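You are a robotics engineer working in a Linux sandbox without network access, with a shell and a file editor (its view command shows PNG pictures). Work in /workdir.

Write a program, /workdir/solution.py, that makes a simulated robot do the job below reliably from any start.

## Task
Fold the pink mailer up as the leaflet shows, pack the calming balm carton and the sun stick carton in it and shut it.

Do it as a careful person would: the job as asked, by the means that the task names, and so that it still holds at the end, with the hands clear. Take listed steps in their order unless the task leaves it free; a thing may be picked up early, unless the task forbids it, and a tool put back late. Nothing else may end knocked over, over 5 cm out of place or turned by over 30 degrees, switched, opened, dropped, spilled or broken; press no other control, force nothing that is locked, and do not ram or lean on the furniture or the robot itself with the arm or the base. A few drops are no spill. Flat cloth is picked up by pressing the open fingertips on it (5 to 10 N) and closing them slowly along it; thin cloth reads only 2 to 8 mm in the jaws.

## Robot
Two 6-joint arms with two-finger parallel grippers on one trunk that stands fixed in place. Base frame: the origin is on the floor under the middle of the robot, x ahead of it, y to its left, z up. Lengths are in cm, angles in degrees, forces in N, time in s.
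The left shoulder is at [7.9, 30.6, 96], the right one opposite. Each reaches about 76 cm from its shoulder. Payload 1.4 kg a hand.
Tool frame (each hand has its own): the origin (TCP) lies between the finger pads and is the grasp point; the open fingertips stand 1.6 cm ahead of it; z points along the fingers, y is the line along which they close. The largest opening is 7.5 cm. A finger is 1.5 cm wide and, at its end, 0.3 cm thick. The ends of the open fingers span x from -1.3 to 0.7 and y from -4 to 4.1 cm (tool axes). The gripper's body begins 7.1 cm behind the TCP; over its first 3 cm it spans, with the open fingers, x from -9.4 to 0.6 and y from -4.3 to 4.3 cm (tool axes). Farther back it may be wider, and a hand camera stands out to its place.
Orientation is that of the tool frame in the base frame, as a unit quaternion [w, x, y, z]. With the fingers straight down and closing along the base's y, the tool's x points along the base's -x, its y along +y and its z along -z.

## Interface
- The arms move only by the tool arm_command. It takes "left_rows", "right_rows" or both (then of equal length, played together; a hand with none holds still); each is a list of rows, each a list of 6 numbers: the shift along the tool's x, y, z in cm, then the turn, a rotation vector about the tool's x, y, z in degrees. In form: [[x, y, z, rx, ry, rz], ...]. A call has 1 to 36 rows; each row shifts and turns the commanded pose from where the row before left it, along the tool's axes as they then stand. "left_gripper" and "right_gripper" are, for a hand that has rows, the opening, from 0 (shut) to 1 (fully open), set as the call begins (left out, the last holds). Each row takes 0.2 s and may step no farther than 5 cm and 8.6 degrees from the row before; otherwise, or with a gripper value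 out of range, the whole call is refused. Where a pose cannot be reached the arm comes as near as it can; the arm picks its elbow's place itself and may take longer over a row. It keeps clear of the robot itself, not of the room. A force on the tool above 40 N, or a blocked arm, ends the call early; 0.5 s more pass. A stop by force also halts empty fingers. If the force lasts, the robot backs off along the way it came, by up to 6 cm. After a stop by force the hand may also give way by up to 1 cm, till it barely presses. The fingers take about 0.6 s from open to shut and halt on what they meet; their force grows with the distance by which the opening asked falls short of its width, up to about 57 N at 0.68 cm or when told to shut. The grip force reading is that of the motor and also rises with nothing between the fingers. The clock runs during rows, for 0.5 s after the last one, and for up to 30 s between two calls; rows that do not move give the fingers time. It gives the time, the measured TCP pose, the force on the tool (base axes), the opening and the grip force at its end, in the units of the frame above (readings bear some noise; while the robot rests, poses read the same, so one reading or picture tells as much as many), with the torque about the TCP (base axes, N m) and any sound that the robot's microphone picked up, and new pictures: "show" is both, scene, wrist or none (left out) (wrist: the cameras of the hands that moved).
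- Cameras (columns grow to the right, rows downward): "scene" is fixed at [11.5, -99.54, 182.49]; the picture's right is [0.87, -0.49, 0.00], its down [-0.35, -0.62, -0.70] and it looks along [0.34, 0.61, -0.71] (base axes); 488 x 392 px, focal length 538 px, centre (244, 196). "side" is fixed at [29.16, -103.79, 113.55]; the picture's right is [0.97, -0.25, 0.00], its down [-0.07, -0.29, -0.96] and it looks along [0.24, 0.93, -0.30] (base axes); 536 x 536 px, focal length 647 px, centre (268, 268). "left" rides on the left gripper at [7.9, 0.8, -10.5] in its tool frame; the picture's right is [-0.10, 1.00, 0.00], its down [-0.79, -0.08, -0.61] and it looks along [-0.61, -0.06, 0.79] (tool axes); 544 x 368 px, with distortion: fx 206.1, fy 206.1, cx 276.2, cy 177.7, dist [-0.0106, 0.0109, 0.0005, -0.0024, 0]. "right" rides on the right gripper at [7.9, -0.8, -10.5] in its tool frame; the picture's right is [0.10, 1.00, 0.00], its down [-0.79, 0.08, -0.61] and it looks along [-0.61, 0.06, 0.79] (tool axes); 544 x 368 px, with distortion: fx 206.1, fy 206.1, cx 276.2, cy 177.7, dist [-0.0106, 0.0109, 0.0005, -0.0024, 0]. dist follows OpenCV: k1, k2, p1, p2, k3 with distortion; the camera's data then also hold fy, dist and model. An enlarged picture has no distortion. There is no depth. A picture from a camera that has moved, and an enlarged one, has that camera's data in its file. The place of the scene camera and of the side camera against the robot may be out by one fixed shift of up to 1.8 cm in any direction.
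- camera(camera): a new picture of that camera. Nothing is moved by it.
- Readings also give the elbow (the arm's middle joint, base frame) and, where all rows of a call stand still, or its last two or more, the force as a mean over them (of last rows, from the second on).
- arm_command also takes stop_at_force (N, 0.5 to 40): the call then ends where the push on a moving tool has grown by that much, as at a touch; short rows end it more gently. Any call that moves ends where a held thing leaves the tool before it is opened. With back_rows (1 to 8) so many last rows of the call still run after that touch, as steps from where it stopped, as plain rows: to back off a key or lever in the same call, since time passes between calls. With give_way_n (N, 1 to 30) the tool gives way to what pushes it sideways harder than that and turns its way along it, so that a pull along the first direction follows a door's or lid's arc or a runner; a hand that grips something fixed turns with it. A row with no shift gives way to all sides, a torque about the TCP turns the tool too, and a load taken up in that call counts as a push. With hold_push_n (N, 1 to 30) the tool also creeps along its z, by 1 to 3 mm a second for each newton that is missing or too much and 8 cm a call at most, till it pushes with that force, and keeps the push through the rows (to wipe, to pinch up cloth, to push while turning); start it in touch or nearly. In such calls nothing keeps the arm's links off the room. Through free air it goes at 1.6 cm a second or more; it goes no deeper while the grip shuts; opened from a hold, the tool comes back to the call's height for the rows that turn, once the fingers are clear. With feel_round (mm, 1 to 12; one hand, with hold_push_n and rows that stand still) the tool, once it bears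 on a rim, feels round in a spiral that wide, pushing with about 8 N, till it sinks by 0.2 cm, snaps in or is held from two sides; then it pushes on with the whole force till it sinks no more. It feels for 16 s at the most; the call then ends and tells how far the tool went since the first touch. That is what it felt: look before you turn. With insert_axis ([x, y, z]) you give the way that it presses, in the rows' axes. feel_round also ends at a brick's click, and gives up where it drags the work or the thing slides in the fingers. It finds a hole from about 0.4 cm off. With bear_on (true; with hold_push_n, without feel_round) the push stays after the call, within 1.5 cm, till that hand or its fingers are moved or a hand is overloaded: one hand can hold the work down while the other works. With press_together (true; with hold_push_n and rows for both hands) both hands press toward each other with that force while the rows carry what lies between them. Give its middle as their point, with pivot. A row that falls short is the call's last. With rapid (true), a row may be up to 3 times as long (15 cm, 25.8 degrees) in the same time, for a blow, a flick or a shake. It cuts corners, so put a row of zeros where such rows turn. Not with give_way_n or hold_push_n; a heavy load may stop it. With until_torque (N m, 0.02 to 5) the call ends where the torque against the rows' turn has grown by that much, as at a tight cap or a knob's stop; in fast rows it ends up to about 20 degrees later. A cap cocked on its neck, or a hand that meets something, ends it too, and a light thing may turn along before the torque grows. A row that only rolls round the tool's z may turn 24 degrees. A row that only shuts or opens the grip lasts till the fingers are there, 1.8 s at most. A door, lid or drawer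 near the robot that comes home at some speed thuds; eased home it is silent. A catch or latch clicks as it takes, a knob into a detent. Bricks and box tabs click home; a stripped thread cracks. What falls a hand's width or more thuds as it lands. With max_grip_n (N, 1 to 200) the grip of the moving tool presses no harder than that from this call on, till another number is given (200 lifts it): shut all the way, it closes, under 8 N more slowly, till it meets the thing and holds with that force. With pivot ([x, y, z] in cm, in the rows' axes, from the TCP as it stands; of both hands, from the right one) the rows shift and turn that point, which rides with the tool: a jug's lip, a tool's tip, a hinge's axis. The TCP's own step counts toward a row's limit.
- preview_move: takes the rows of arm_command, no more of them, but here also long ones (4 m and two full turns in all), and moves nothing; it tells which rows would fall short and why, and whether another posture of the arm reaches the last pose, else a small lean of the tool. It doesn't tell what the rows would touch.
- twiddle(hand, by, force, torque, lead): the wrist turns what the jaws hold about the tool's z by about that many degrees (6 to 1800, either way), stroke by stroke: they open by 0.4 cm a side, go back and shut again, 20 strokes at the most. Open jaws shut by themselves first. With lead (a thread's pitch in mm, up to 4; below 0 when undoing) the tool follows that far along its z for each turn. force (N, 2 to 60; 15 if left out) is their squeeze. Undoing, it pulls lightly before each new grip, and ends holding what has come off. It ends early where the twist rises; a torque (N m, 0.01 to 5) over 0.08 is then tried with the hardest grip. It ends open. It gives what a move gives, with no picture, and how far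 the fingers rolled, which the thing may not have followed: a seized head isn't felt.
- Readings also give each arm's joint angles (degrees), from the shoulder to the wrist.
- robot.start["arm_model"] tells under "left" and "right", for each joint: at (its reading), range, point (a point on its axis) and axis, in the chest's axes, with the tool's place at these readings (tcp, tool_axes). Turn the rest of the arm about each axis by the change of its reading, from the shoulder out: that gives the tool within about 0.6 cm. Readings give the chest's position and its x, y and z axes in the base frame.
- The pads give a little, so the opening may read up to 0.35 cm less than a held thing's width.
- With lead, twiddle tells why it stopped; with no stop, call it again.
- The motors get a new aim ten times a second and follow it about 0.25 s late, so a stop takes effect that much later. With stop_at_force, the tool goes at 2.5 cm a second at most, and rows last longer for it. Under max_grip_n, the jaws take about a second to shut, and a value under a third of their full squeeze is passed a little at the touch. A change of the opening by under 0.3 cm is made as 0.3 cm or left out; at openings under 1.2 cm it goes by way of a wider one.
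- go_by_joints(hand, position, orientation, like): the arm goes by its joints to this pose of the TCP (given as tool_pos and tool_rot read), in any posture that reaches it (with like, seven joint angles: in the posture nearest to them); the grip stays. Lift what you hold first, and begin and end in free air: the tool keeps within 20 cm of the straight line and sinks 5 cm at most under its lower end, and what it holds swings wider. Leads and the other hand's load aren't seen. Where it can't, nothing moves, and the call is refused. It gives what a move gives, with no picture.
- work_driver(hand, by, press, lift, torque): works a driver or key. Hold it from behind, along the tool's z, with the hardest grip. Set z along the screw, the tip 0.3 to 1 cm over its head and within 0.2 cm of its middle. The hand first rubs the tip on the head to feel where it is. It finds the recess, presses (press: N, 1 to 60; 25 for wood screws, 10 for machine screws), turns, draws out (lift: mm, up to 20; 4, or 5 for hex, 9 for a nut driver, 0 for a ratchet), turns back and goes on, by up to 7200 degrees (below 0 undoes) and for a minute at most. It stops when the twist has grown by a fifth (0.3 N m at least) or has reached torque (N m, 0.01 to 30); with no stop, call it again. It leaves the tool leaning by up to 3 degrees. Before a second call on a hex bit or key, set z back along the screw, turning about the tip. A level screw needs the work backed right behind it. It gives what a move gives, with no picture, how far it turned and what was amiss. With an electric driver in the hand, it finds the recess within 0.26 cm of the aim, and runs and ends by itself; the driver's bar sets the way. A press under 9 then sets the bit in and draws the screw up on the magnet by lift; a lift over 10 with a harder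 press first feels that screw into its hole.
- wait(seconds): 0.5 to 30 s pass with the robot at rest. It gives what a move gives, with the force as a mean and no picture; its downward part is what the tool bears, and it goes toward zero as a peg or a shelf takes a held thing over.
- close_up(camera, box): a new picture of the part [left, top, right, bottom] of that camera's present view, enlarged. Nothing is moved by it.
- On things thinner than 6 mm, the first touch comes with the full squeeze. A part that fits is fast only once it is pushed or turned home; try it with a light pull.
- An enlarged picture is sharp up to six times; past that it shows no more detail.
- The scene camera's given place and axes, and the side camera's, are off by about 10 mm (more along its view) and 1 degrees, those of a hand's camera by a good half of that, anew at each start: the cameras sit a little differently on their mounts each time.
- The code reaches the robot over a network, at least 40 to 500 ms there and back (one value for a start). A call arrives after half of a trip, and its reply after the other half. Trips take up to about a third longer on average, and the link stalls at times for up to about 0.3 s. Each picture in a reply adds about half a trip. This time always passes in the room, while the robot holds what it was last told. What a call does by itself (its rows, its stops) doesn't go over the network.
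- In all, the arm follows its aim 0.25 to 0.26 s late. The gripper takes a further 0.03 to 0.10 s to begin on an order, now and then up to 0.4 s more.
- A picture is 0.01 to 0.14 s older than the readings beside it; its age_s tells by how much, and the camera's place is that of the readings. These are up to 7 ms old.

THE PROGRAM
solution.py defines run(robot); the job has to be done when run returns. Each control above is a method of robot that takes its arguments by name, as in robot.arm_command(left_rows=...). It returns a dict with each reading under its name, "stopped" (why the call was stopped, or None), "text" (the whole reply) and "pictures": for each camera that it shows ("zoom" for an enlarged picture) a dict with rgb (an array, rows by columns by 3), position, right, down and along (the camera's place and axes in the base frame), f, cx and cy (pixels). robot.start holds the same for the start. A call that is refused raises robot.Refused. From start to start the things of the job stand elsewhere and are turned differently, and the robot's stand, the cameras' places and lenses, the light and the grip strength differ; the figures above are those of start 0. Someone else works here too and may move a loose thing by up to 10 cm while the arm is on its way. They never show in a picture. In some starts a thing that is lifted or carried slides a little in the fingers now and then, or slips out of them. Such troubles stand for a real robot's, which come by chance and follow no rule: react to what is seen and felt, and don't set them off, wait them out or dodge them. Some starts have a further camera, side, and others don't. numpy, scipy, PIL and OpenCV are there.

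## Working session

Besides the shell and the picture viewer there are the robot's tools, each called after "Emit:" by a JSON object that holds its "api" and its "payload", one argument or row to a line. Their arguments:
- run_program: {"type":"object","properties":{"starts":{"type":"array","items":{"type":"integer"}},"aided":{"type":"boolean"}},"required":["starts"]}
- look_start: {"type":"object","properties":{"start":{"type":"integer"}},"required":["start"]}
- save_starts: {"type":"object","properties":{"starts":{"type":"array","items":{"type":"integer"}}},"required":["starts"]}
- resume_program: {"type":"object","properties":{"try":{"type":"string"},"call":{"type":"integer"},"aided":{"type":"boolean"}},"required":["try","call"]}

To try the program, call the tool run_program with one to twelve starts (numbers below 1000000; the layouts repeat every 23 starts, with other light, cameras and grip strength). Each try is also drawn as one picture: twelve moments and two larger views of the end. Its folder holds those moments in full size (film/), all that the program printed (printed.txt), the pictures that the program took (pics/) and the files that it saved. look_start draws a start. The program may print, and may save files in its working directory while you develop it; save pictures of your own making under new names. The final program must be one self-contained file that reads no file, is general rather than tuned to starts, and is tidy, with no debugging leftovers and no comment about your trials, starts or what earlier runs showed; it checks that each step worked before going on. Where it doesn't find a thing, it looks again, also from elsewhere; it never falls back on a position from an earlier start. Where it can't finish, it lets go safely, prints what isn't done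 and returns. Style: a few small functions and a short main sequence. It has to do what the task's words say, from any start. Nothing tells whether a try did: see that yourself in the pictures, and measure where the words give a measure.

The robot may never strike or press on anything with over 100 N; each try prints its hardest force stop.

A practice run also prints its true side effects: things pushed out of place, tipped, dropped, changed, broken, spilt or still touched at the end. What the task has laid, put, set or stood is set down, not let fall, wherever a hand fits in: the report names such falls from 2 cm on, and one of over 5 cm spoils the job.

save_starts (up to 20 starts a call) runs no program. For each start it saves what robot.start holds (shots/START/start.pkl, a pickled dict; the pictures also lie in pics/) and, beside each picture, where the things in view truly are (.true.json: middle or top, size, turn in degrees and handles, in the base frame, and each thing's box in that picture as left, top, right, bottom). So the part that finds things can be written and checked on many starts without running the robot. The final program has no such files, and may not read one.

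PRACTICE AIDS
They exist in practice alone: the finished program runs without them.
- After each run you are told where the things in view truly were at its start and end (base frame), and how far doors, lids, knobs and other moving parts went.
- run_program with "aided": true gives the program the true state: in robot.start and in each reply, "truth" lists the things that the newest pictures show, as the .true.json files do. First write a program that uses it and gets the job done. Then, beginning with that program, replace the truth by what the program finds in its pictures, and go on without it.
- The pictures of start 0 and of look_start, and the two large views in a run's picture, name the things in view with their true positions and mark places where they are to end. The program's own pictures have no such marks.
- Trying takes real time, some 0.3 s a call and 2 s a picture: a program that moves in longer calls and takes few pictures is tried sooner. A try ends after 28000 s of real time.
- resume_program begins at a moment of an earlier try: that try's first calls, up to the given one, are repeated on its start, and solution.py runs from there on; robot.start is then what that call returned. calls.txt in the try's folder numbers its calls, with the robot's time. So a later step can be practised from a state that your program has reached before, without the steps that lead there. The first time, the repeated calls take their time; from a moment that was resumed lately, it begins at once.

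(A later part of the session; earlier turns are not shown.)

```bash
cd /workdir && cat dev/vis.py; cat dev/dbg.py; cat dev/b.py dev/rl.sh dev/lv.py dev/ed.py
```

```text
# ---------------------------------------------------------------- the blank
# Mailer frame: origin on the table under the base's middle, x to its right, y toward the lid.
HALF = 0.15                                             # half the board's thickness


def both_halves(half):
    return half + [(-x, y) for x, y in half[::-1]]


def blank_panels():
    """name: (parent, a point on the crease, direction away from it, outline as it lies flat)"""
    panels = {
        'base': (None, (0, 0), (0, 1), both_halves([(8.83, -5.65), (8.83, 5.65)])),
        'front': ('base', (0, -5.65), (0, -1), both_halves(
            [(8.48, -5.65), (8.48, -11.85), (1.05, -11.85), (.85, -11.25), (.35, -10.85)])),
        'back': ('base', (0, 5.65), (0, 1), both_halves([(8.48, 5.65), (8.48, 11.95)])),
        'lid': ('back', (0, 11.95), (0, 1), both_halves([(7.72, 11.95), (7.72, 22.91)])),
        'tuck': ('lid', (0, 22.91), (0, 1), both_halves(
            [(7.2, 22.91), (7.2, 26.25), (6.9, 27.4), (6.05, 28.25), (4.9, 28.55)]))}
    ear = [(8.48, 6), (13.35, 6), (13.7, 6.35), (13.7, 10.2), (11.15, 11.6), (8.48, 11.75)]
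    tab = [(21.85, 1.8), (22.15, 1.95), (22.15, 4.05), (21.85, 4.2), (21.85, 5.13), (15.82, 5.42)]
    for side, s in (('right ', 1), ('left ', -1)):
        for name, parent, x, outline in (
                ('wing', 'lid', 7.72, [(7.72, 12.25), (9.2, 12.65), (10.2, 13.3), (11.3, 14.4),
                                       (13.05, 16.9), (13.05, 20.4), (7.72, 22.25)]),
                ('back ear', 'back', 8.48, ear),
                ('front ear', 'front', 8.48, [(x, -y) for x, y in ear]),
                ('outer', 'base', 8.83, [(8.83, -5.83), (15.13, -5.83), (15.13, 5.83), (8.83, 5.83)]),
                ('top', side + 'outer', 15.13, [(15.13, -5.42), (15.82, -5.42), (15.82, 5.42), (15.13, 5.42)]),
                ('inner', side + 'top', 15.82, tab + [(x, -y) for x, y in tab[::-1]])):
            panels[side + name] = (parent, (s * x, 0), (s, 0), [(s * u, v) for u, v in outline])
    return panels


PANELS = blank_panels()
NAMES = list(PANELS)
SLOTS = [[(s * 7.92, e * 1.8), (s * 8.4, e * 1.8), (s * 8.4, e * 4.17), (s * 7.92, e * 4.17)]
         for s in (1, -1) for e in (1, -1)]


def panel_at(xy, chart=[]):
    """Index of the panel at these points of the flat blank, -1 beside it."""
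    if not chart:
        chart.append(np.full((1200, 1200), -1, np.int16))
        for i, outline in [*enumerate(p[3] for p in PANELS.values()), *((-1, s) for s in SLOTS)]:
            cv2.fillPoly(chart[0], [np.int32(np.round((A(outline) + 30) * 20))], i)
    cell = np.clip(np.round((xy + 30) * 20), 0, 1199).astype(int)
    return chart[0][cell[..., 1], cell[..., 0]]


def rim_points():
    """Points along all outlines: place, outward direction, panel, panel beyond it (or -1)."""
    found = []
    for i, outline in [*enumerate(p[3] for p in PANELS.values()), *((0, s) for s in SLOTS)]:
        for a, b in zip(A(outline), np.roll(outline, -1, 0)):
            length = norm(b - a)
            out = A([b[1] - a[1], a[0] - b[0]]) / length
            for t in (np.arange(round(length / .5)) + .5) / max(round(length / .5), 1):
                p = a + t * (b - a)
                out = out if panel_at(p - .1 * out) == i else -out
                found.append([*p, *out, i, panel_at(p + .1 * out)])
    found = A(found)
    return found[:, :2], found[:, 2:4], found[:, 4].astype(int), found[:, 5].astype(int)


def face_points():
    """Points spread over all panels, a little off the rim, and their panels."""
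    grid = np.mgrid[-21:21.1:1.4, -11.2:28:1.4].reshape(2, -1).T
    inside = np.min([panel_at(grid + d) for d in ((0, 0), (.4, .4), (.4, -.4), (-.4, .4), (-.4, -.4))], 0) >= 0
    return grid[inside], panel_at(grid[inside])


RIM, RIM_OUT, RIM_OF, RIM_NEXT = rim_points()
FACE, FACE_OF = face_points()


def carries(a, b):
    return b is not None and (a == b or carries(a, PANELS[b][0]))


CARRIES = {a: A([carries(a, b) for b in NAMES]) for a in NAMES}


class Mailer:
    """Pose of the base and angle of each crease."""

    def __init__(self, origin, axes, angles=()):
        self.origin, self.axes = A(origin, float), A(axes)
        self.angles = {**dict.fromkeys(NAMES, 0.), **dict(angles)}

    def bent(self, angles=()):
        return Mailer(self.origin, self.axes, {**self.angles, **dict(angles)})

    def frames(self):
        """Per panel: the rotation and shift that take its flat mid-plane into the room."""
        turn, shift = [self.axes], [self.origin + HALF * self.axes[:, 2]]
        for name in NAMES[1:]:
            parent, at, (u, v), _ = PANELS[name]
            k, at, c, s = NAMES.index(parent), A([*at, 0]), cos(self.angles[name]), sin(self.angles[name])
            bend = A([[v * v + c * u * u, 0, -s * u], [0, u * u + c * v * v, -s * v], [s * u, s * v, c]])
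            turn.append(turn[k] @ bend)
            shift.append(shift[k] + turn[k] @ (at - bend @ at))
        return A(turn), A(shift)

    def faces(self):
        turn, shift = self.frames()
        return np.einsum('nij,nj->ni', turn[FACE_OF][:, :, :2], FACE) + shift[FACE_OF]


# ---------------------------------------------------------------- pictures
class View:
    """A picture without distortion, with its camera and its colour classes."""

    def __init__(self, picture):
        rgb, self.f, self.c = picture['rgb'], picture['f'], A([picture['cx'], picture['cy']])
        self.eye = A(picture['position'], float)
        self.axes = A([picture['right'], picture['down'], picture['along']])
        if picture.get('dist') is not None:
            lens = A([[self.f, 0, self.c[0]], [0, picture['fy'], self.c[1]], [0, 0, 1]])
            ideal = A([[self.f, 0, self.c[0]], [0, self.f, self.c[1]], [0, 0, 1]])
            rgb = cv2.undistort(rgb, lens, A(picture['dist']), None, ideal)
        self.rgb = cv2.GaussianBlur(rgb.astype(np.float32), (0, 0), .7)
        r, g, b = np.log(self.rgb + 8).transpose(2, 0, 1)
        self.red, self.blue, self.bright = r - g, b - g, self.rgb.max(2)
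        self.known = cv2.dilate(np.uint8(self.bright > 55), np.ones((5, 5)))
        self.known = cv2.erode(self.known, np.ones((9, 9)), borderValue=0).astype(np.float32)
        ramp = lambda v, a, b: np.clip((v - a) / (b - a), 0, 1)
        self.pink = ramp(self.red, .12, .22) * ramp(self.blue, -.3, -.08) * ramp(self.bright, 45, 70)
        self.vote = np.float32(self.bright > 55) * (2 * self.pink - 1)
        self.colour = np.dstack([.6 * r, 1.5 * self.red, 1.5 * self.blue])

    def project(self, points):
        q = (points - self.eye) @ self.axes.T
        return self.c + self.f * q[..., :2] / np.maximum(q[..., 2:], .5)

    def on_level(self, px, z):
        ray = np.append((px - self.c) / self.f, 1) @ self.axes
        return self.eye + ray * (z - self.eye[2]) / min(ray[2], -1e-3)

    def sample(self, layer, px):
        px = px.astype(np.float32)
        return cv2.remap(layer, px[..., 0], px[..., 1], cv2.INTER_LINEAR)


def visible_rim(view, mailer):
    """The mailer's edges that the camera can see: points, pixels, outward pixel directions, panels,
    and whether they stand out against the room."""
    turn, shift = mailer.frames()
    eye = np.einsum('kij,ki->kj', turn, view.eye - shift)
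    face = np.sign(eye[:, 2])
    pts = np.einsum('nij,nj->ni', turn[RIM_OF][:, :, :2], RIM) + shift[RIM_OF]
    out = np.einsum('nij,nj->ni', turn[RIM_OF][:, :, :2], RIM_OUT)
    up = turn[RIM_OF][:, :, 2] * face[RIM_OF, None]
    along, ray, cut = np.cross(up, out), pts - view.eye, RIM_NEXT < 0
    across = np.cross(ray, along)
    across *= np.sign((across * out).sum(1, keepdims=True)) / norm(across, axis=1, keepdims=True)
    pts = pts + HALF * np.where(cut[:, None], up, across)
    keep = cut | ((face[RIM_OF] != face[RIM_NEXT]) & (face[RIM_OF] < 0))
    keep &= (np.abs((up * ray).sum(1)) > .12 * norm(ray, axis=1)) & (ray @ view.axes[2] > 2)
    pts, along, across, of, nxt = pts[keep], along[keep], across[keep], RIM_OF[keep], RIM_NEXT[keep]
    local = np.einsum('kij,nki->nkj', turn, pts[:, None] - shift)
    t = (eye[:, 2] - HALF * face) / (eye[:, 2] - local[..., 2] + 1e-9)
    hit = panel_at(eye[:, :2] + np.clip(t, 0, 4)[..., None] * (local[..., :2] - eye[:, :2]))
    own = (of[:, None] == np.arange(len(NAMES))) | (nxt[:, None] == np.arange(len(NAMES)))
    in_line = (t > 0) & (hit == np.arange(len(NAMES))) & ~own
    px = view.project(pts)
    normal = (view.project(pts + .1 * along) - px) @ A([[0, 1], [-1, 0]])
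    normal *= np.sign((normal * (view.project(pts + .1 * across) - px)).sum(1, keepdims=True))
    normal /= norm(normal, axis=1, keepdims=True) + 1e-9
    keep = ~(in_line & (t < .99)).any(1) & (view.sample(view.known, px[None])[0] > .9)
    return pts[keep], px[keep], normal[keep], of[keep], ~in_line.any(1)[keep]


def edge_strength(view, px, normal, reach):
    """How much each offset along the normals looks like the end of a pink face."""
    line = px[:, None] + np.arange(-reach - 2, reach + 3)[:, None] * normal[:, None]
    colour, pink, known = (view.sample(v, line) for v in (view.colour, view.pink, view.known))
    step = norm(colour[:, 3:-1] - colour[:, 1:-3], axis=2) + .5 * (pink[:, 1:-3] - pink[:, 3:-1])
    return np.clip(step, 0, None) * pink[:, :-4] * known[:, 2:-2]


def fit(view, guess, free=(), reaches=(14, 9, 6, 4, 2, 2), doubt=(1.5, 4.)):
    """Draws the model onto the picture's edges; gives it and the share of its rim that was found."""
    m, moved = guess.bent(), np.zeros(6 + len(free))
    prior = 1 / A([doubt[0]] * 3 + [np.radians(doubt[1])] * 3 + [np.radians(12)] * len(free)) ** 2
    for reach in np.repeat(reaches, 2):
        pts, px, normal, of, clear = visible_rim(view, m)
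        if len(pts) < 20:
            return guess, 0.
        offsets = np.arange(-reach - 1, reach + 2)
        strength = edge_strength(view, px, normal, reach + 1)
        best = 1 + (strength * np.exp(-.5 * (offsets / reach) ** 2))[:, 1:-1].argmax(1)
        lo, top, hi = (strength[np.arange(len(pts)), best + k] for k in (-1, 0, 1))
        miss = offsets[best] + np.clip(.5 * (hi - lo) / np.maximum(2 * top - lo - hi, 1e-3), -.5, .5)
        q = (pts - view.eye) @ view.axes.T
        grad = np.c_[normal, -(normal * q[:, :2]).sum(1) / q[:, 2]] * (view.f / q[:, 2:]) @ view.axes
        columns = [grad, np.cross(pts - m.origin, grad)]
        turn, shift = m.frames()
        for name in free:
            k, (_, at, (u, v), _) = NAMES.index(name), PANELS[name]
            lever = np.cross(pts - shift[k] - turn[k] @ [*at, 0], grad)
            columns.append((lever @ (turn[k] @ [v, -u, 0]) * CARRIES[name][of])[:, None])
        J, step = np.hstack(columns), np.zeros(len(moved))
        for _ in range(4):
            w = np.clip(top / .5, 0, 1) ** 2 / (1 + ((miss - J @ step) / (.3 + reach / 4)) ** 2) ** 2 / 4
            step = np.linalg.solve(J.T * w @ J + np.diag(prior), J.T * w @ miss - prior * moved)
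        moved += step
        m = Mailer(m.origin + step[:3], rv(np.degrees(step[3:6])) @ m.axes, m.angles)
        for name, d in zip(free, np.degrees(step[6:])):
            m.angles[name] += d
    return m, np.average((top > .15) & (np.abs(miss) < 1.3), weights=clear + .1)


def search(view, mailer, spread, turns):
    """The mailer shifted and turned on the table to where it covers the most pink."""
    shifts = np.mgrid[-spread:spread + 1:2, -spread:spread + 1:2, :1].reshape(3, -1).T
    shape = mailer.faces() - mailer.origin
    votes = A([view.sample(view.vote, view.project(mailer.origin + shifts[:, None] + shape @ Rz(a).T)).sum(1)
               for a in turns])
    fits = [fit(view, Mailer(mailer.origin + shifts[votes[i].argmax()], Rz(turns[i]) @ mailer.axes, mailer.angles),
                reaches=(20, 14, 9, 6, 4, 2, 2)) for i in np.argsort(-votes.max(1))[:4]]
    return max(fits, key=lambda found: found[1])


def agreement(view, mailer):
    """How well the model's edges and its silhouette match the picture; edges that coincide count once."""
    _, px, normal, *_ = visible_rim(view, mailer)
    edges = np.minimum(edge_strength(view, px, normal, 1).max(1), .5) - .15 if len(px) else 0
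    _, spot, shared = np.unique(np.int32(px / 4) @ [1, 1000], return_inverse=True, return_counts=True)
    silhouette = np.zeros(view.vote.shape, np.uint8)
    for (*_, outline), turn, shift in zip(PANELS.values(), *mailer.frames()):
        cv2.fillPoly(silhouette, [np.int32(np.round(view.project(A(outline) @ turn[:, :2].T + shift)))], 1)
    return np.sum(edges / shared[spot]) + view.vote[silhouette > 0].sum() / 100


CARTONS = {'calming balm': A([4.2, 9., 1.9]), 'sun stick': A([3.6, 7.5, 1.9])}


def carton_pixels(view, name):
    """The clearest patch of this carton's colour: teal for the balm, orange for the sun stick."""
    mask = clear = view.red < -.35
    if name == 'sun stick':
        wood = (view.blue < -.3) & (view.red > .1) & (view.bright > 60)
        red, blue = (np.median(v[wood]) if wood.any() else 0 for v in (view.red, view.blue))
        mask, clear = (view.red > red + .2) & (view.blue < -.25), view.blue < blue - .15
    mask = cv2.morphologyEx(np.uint8(mask & (view.bright > 40)), cv2.MORPH_OPEN, np.ones((2, 2)), anchor=(0, 0))
    count, patches = cv2.connectedComponents(cv2.dilate(mask, np.ones((5, 5))))
    sizes = np.bincount(patches[(mask > 0) & clear], minlength=count)
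    return np.argwhere((patches == sizes.argmax()) & (mask > 0))[:, ::-1] if sizes.max() > 25 else None


def find_carton(view, name, floor=TABLE):
    """A carton's pose on a level floor, and by how much its outline misses the picture's."""
    pixels = carton_pixels(view, name)
    if pixels is None:
        return None, np.inf
    corners = (np.mgrid[:2, :2, :2].reshape(3, -1).T - [.5, .5, 0]) * CARTONS[name]
    ways = A([cos(np.arange(0, 360, 15)), sin(np.arange(0, 360, 15))])
    middle, extent = view.on_level(pixels.mean(0), floor + 1.3), (pixels @ ways).max(0)

    def miss(v):
        outline = (view.project([*v[:2], floor] + corners @ Rz(v[2]).T) @ ways).max(0)
        return (outline - extent) * norm(middle - view.eye) / view.f
    best = min((least_squares(miss, [*middle[:2], a], loss='soft_l1', f_scale=.2) for a in (0, 60, 120)),
               key=lambda result: result.cost)
    return Mailer([*best.x[:2], floor], Rz(best.x[2])), norm(best.fun) / 5


def fingertips(view, expected):
    """Pixels of the tips of the open fingers, which stand dark against the table."""
    found = []
    for u, v in expected:
        cols, rows = np.meshgrid(np.arange(u - 40, u + 40, .25), np.arange(v - 40, v + 50, .25))
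        patch = view.sample(view.bright, np.dstack([cols, rows]))
        dark, light = np.percentile(patch, [5, 70])
        _, blobs = cv2.connectedComponents(np.uint8(patch < .6 * dark + .4 * light))
        finger = blobs == np.bincount(blobs[-1], minlength=2)[1:].argmax() + 1
        if not finger.any() or finger[0].any():
            return None
        top = np.flatnonzero(finger.any(1))[0]
        found.append([cols[top:top + 16][finger[top:top + 16]].mean(), rows[top, 0]])
    return A(found)


def eye_from_tips(view, tips, pixels):
    """Where the camera must be to see these points at these pixels."""
    rays = np.c_[(pixels - view.c) / view.f, np.ones(len(tips))] @ view.axes
    across = [np.eye(3) - np.outer(r, r) / (r @ r) for r in rays]
    return np.linalg.solve(sum(across), sum(a @ t for a, t in zip(across, tips)))

import pickle,sys,traceback
np.set_printoptions(precision=1, suppress=True, linewidth=200)
LOG=[]; SEEN={}; SNAPS={}; COUNT={}; VERB=[0]; RESUME=None; STOP=None; BASE=0
SH={'front wall':'F','back wall':'B','lid':'L','tuck flap':'T'}
ORDER='F B L T lG rG lFE rFE lBE rBE lO lW lI rO rW rI'.split()
LONG={'F':'front','B':'back','L':'lid','T':'tuck'}
for s,n in(('l','left '),('r','right ')): LONG.update({s+k:n+v for k,v in dict(G='wing',FE='front ear',BE='back ear',O='outer',W='top',I='inner').items()})
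SHORT={v:k for k,v in LONG.items()}
def short(n):
    n=n[12:]
    if n in SH: return SH[n]
    s,r=n.split(' ',1); return s[0]+{'front ear':'FE','back ear':'BE','outer wall':'O','wall top':'W','inner wall':'I','lid wing':'G'}[r]
def thing(r,n):
    t=[t for t in r.get('truth') or [] if t['name']==n]; return t[0] if t else None
def now(r): return {short(t['name']):t['now'] for t in r.get('truth') or [] if 'now' in t}
def state(r):
    d=now(r); m=thing(r,'pink mailer'); o=''
    if m:
        k=(*m['centre'][:2],m['yaw'],m.get('tilt') or 0)
        if np.abs(A(k)-SEEN.get('m',0)).max()>.45: o='M%.1f,%.1f y%.0f t%.0f '%k; SEEN['m']=k
    o+=' '.join('%s=%.0f'%(k,d[k]) for k in ORDER if k in d and abs(d[k]-SEEN.get(k,0))>1.5)
    SEEN.update({k:v for k,v in d.items() if abs(v-SEEN.get(k,0))>1.5}); return '# '+o if o else ''
class Spy:
    def __init__(s,r): s.r=r; s.start=r.start; s.Refused=r.Refused; s.n=BASE; s.pic=r.start; s.angles={LONG[k]:v for k,v in now(r.start).items()}
    def __getattr__(s,k):
        def f(**a):
            r=getattr(s.r,k)(**a); s.n+=1; t=r.get('text','')
            if r.get('pictures'): s.pic=r; s.angles.update({LONG[k]:v for k,v in now(r).items()})
            bad=[l[:5]+l[l.find('('):] for l in t.split('\n') if 'out of reach' in l]
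            if r.get('stopped') or bad: print('  !!',s.n,where_from(),(r.get('stopped') or '')[:100],bad)
            for l in t.split('\n'):
                if 'sound' in l or 'hear' in l or 'click' in l: print('  ~',s.n,l[:120])
            return r
        return f
def where_from():
    return [f.name for f in traceback.extract_stack() if f.name not in('f','where_from','move','look','looked','gauge','gauged','trace','traced','peek','view')][-1]
def log(h,tag,view,m): LOG.append((h.cell.robot.n,tag,h.name,{**h.cell.robot.pic,'text':''},view.eye,view.axes,m.origin,m.axes,dict(m.angles),dict(h.cell.robot.angles)))
def looked(h,view,seen,q):
    r=h.cell.robot; tag=where_from(); log(h,tag,view,seen); st=state(r.pic); t=thing(r.pic,'pink mailer')
    dev=(norm(seen.origin-h.cell.mailer.origin),np.degrees(np.arccos(min(seen.axes[2,2],1))))
    wrong=' '.join('%s~%.0f'%(SHORT[k],seen.angles[k]) for k in r.angles if abs(r.angles[k]-seen.angles[k])>9)
    if st or q<.65 or VERB[0] or dev[1]>2.5: print(r.n,tag,h.name[0],'q%.2f d%.1f,%.0f'%(q,*dev),wrong,st)
def gauged(h,names): print('   gauge',*['%s %.0f(%.0f)'%(SHORT[n],h.cell.mailer.angles[n],h.cell.robot.angles.get(n,999)) for n in names])
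def traced(h,i,way,lead):
    if VERB[0]>1 or (VERB[0] and i==len(way)-1): peek(h,'t%d'%i,way[i][2],'want %s lead %s'%(A(way[i][0]),lead))
def peek(h,tag='',point=TIP,more='',scene=False):
    c=h.cell; v=h.view(); g=c.mailer.bent(c.robot.angles); m,q=fit(v,g,doubt=(1.,2.)); p,R=h.true(); log(h,tag,v,m)
    k=c.mailer.axes.T@c.frame().axes; at=(p+R@(A(point)*[1,h.side,1])-m.origin)@m.axes@k*[h.side,1,1]
    print(c.robot.n,tag,h.name[0],at,more,'F',(h.force()@c.frame().axes*[h.side,1,1]).round().astype(int),state(c.robot.pic))
    if scene: c.robot.camera(camera=scene if isinstance(scene,str) else 'scene')
def allnow(c,tag=''):
    d={}
    for cam in ('scene','left','right'): d.update(now(c.robot.camera(camera=cam)))
    print(c.robot.n,tag,'t=%.0f'%c.reading['time'],' '.join('%s=%.0f'%(k,d[k]) for k in ORDER if k in d and abs(d[k])>1.5),state(c.robot.pic)[:22])
def dump(): pickle.dump(LOG,open('log.pkl','wb')); pickle.dump(SNAPS,open('snap.pkl','wb'))
class Halt(BaseException): pass
import builtins; TEXT=[]; BRIEF=[]; MAXFAIL=2
def print(*a): TEXT.append(' '.join(map(str,a)))
def failed(c,step,t):
    BRIEF.append('%s@%d:%s'%(step.__name__,c.robot.n,str(t)[:45])); print('  FAILED',[(f.name,f.lineno) for f in traceback.extract_tb(t.__traceback__)][1:]); allnow(c)
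    if len(BRIEF)>=MAXFAIL: raise Halt
def checkpoint(c,step,sub=0):
    """True: skip this step (it lies before the resume point)."""
    global RESUME
    if sub: key='%s.%d'%(step.__name__,COUNT['close_side'])
    else: COUNT[step.__name__]=k=COUNT.get(step.__name__,0)+1; key='%s.%d'%(step.__name__,k)
    if not RESUME:
        while key in SNAPS: key+='+'
    if RESUME:
        c.mailer=ROOM; name,_,num=RESUME['key'].rstrip('+').partition('.')
        if key=='close_side.'+num and name in('hold','fold_ears','raise_side','roll_side','latch_side'): return False
        if key!=RESUME['key'].rstrip('+'): return True
        s=RESUME; RESUME=None; c.reading=s['reading']; c.mailer=s['mailer'] and Mailer(*s['mailer']); c.robot.angles=s['angles']; SEEN.update(s['seen'])
        for h in c.hands: h.__dict__.update(s[h.name])
    m=c.mailer; SNAPS[key]=dict(key=key,n=c.robot.n,reading={k:v for k,v in c.reading.items() if k.startswith(('left_','right_','time'))},mailer=m and (m.origin,m.axes,dict(m.angles)),angles=dict(c.robot.angles),seen=dict(SEEN),
        **{h.name:{k:(list(v) if isinstance(v,list) else v) for k,v in h.__dict__.items() if k!='cell'} for h in c.hands})
    print('==',key,c.robot.n,'t%.0f'%c.reading['time'])
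    if key==STOP: raise Halt
def substep(f):
    def g(h,*a):
        if sys._getframe(1).f_code.co_name=='close_side' and checkpoint(h.cell,f,1): return
        return f(h,*a)
    return g
def debugged(main):
    for n in ('hold','fold_ears','raise_side','roll_side','latch_side'): globals()[n]=substep(globals()[n])
    def run(robot):
        try: main(Spy(robot))
        except Halt: pass
        except Exception: print(*[(f.name,f.lineno) for f in traceback.extract_tb(sys.exc_info()[2])][2:],repr(sys.exc_info()[1])[:200])
        finally:
            dump(); open('log.txt','w').write('\n'.join(TEXT)+'\n')
            builtins.print(*(TEXT if VERB[0] else BRIEF+TEXT[-2:]),sep='\n')
    return run
def saw_carton(h,name,view,c,miss,lean,pitch):
    t=thing(h.cell.robot.pic,name+' carton'); log(h,'carton',view,h.cell.mailer)
    if not(t and c): return print(h.cell.robot.n,name,'miss',miss)
    e=(c.origin[:2]-t['centre'][:2],wrap(heading(c.axes)-t['yaw'],180))
    if miss>.3 or abs(e[1])>4 or norm(e[0])>1 or VERB[0]: print(h.cell.robot.n,name[:3],'miss %.2f err'%miss,e[0],'%.0f'%e[1],(lean,pitch))
# python3 dev/b.py [final] [stop=key] [from=RUN/key] [verb=n] [extra=file]
import sys,glob,pickle,re
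o=dict((a+'=').split('=')[:2] for a in sys.argv[1:]); rd=lambda f:open('/workdir/dev/%s.py'%f).read()
if 'final' in o:
    s=''.join(map(rd,('doc','head','vis','arm','steps'))); s=''.join(l for l in s.splitlines(True) if not l.rstrip().endswith('#D'))
else:
    s=''.join(map(rd,('head','vis','arm','dbg','steps')))+(rd(o['extra']) if 'extra' in o else '')+'\nrun=debugged(run); STOP=%r; VERB[0]=%s\n'%(o.get('stop'),o.get('verb',0))
    if 'from' in o:
        run,key,*new=o['from'].split('/'); d=glob.glob('/workdir/runs/%s*'%run)[0]; snap=pickle.load(open(d+'/snap.pkl','rb'))[key]; snap['key']=(new or [key])[0]
        s+='RESUME=pickle.loads(%r); BASE=RESUME["n"]\n'%pickle.dumps(snap); print('resume',d.split('/')[-1],snap['n'])
open('/workdir/solution.py','w').write(s); exec(s,{}); print(s.count('\n'),'lines')
#!/bin/bash
# rl.sh RUN FROM TO : compact log
sed -n "/== $2/,/== $3/p" /workdir/runs/$1/log.txt | grep -v -e ' e90 ' -e ' e160 ' -e ' lifted ' -e ' under ' | sed 's/; the commanded.*//; s/  */ /g' | cut -c1-${4:-150}
# python3 dev/lv.py [+] RUN:n ... -> m0.png
exec(open('/workdir/dev/vt.py').read())
ims=[]
for a in sys.argv[1:]:
    if ':' not in a: continue
    r,n=a.split(':')
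    for e in logof(r):
        if str(e[0]) in n.split(','):
            v,m=entry(e); im=draw(v,m) if '+' in sys.argv else v.rgb[...,::-1].astype(np.uint8).copy(); cv2.putText(im,'%d %s'%e[:2],(4,16),0,.6,(0,255,255),2); ims.append(im)
mont(ims,'/workdir/m0.png',min(3,len(ims)),.8 if len(ims)>2 else 1)
def rep(f,a,b):
    p='/workdir/dev/%s.py'%f; s=open(p).read(); assert s.count(a)==1,(s.count(a),a); open(p,'w').write(s.replace(a,b))
def fn(f,name,new):
    import re
    p='/workdir/dev/%s.py'%f; s=open(p).read(); m=re.search(r'^def %s\(.*?(?=\n\n\n|\Z)'%name,s,re.S|re.M); open(p,'w').write(s[:m.start()]+new.strip('\n')+s[m.end():])
```

```bash
cd /workdir && sed -i 's/MAXFAIL=2/MAXFAIL=3/' dev/dbg.py && python3 dev/b.py
```

```text
1367 lines
```

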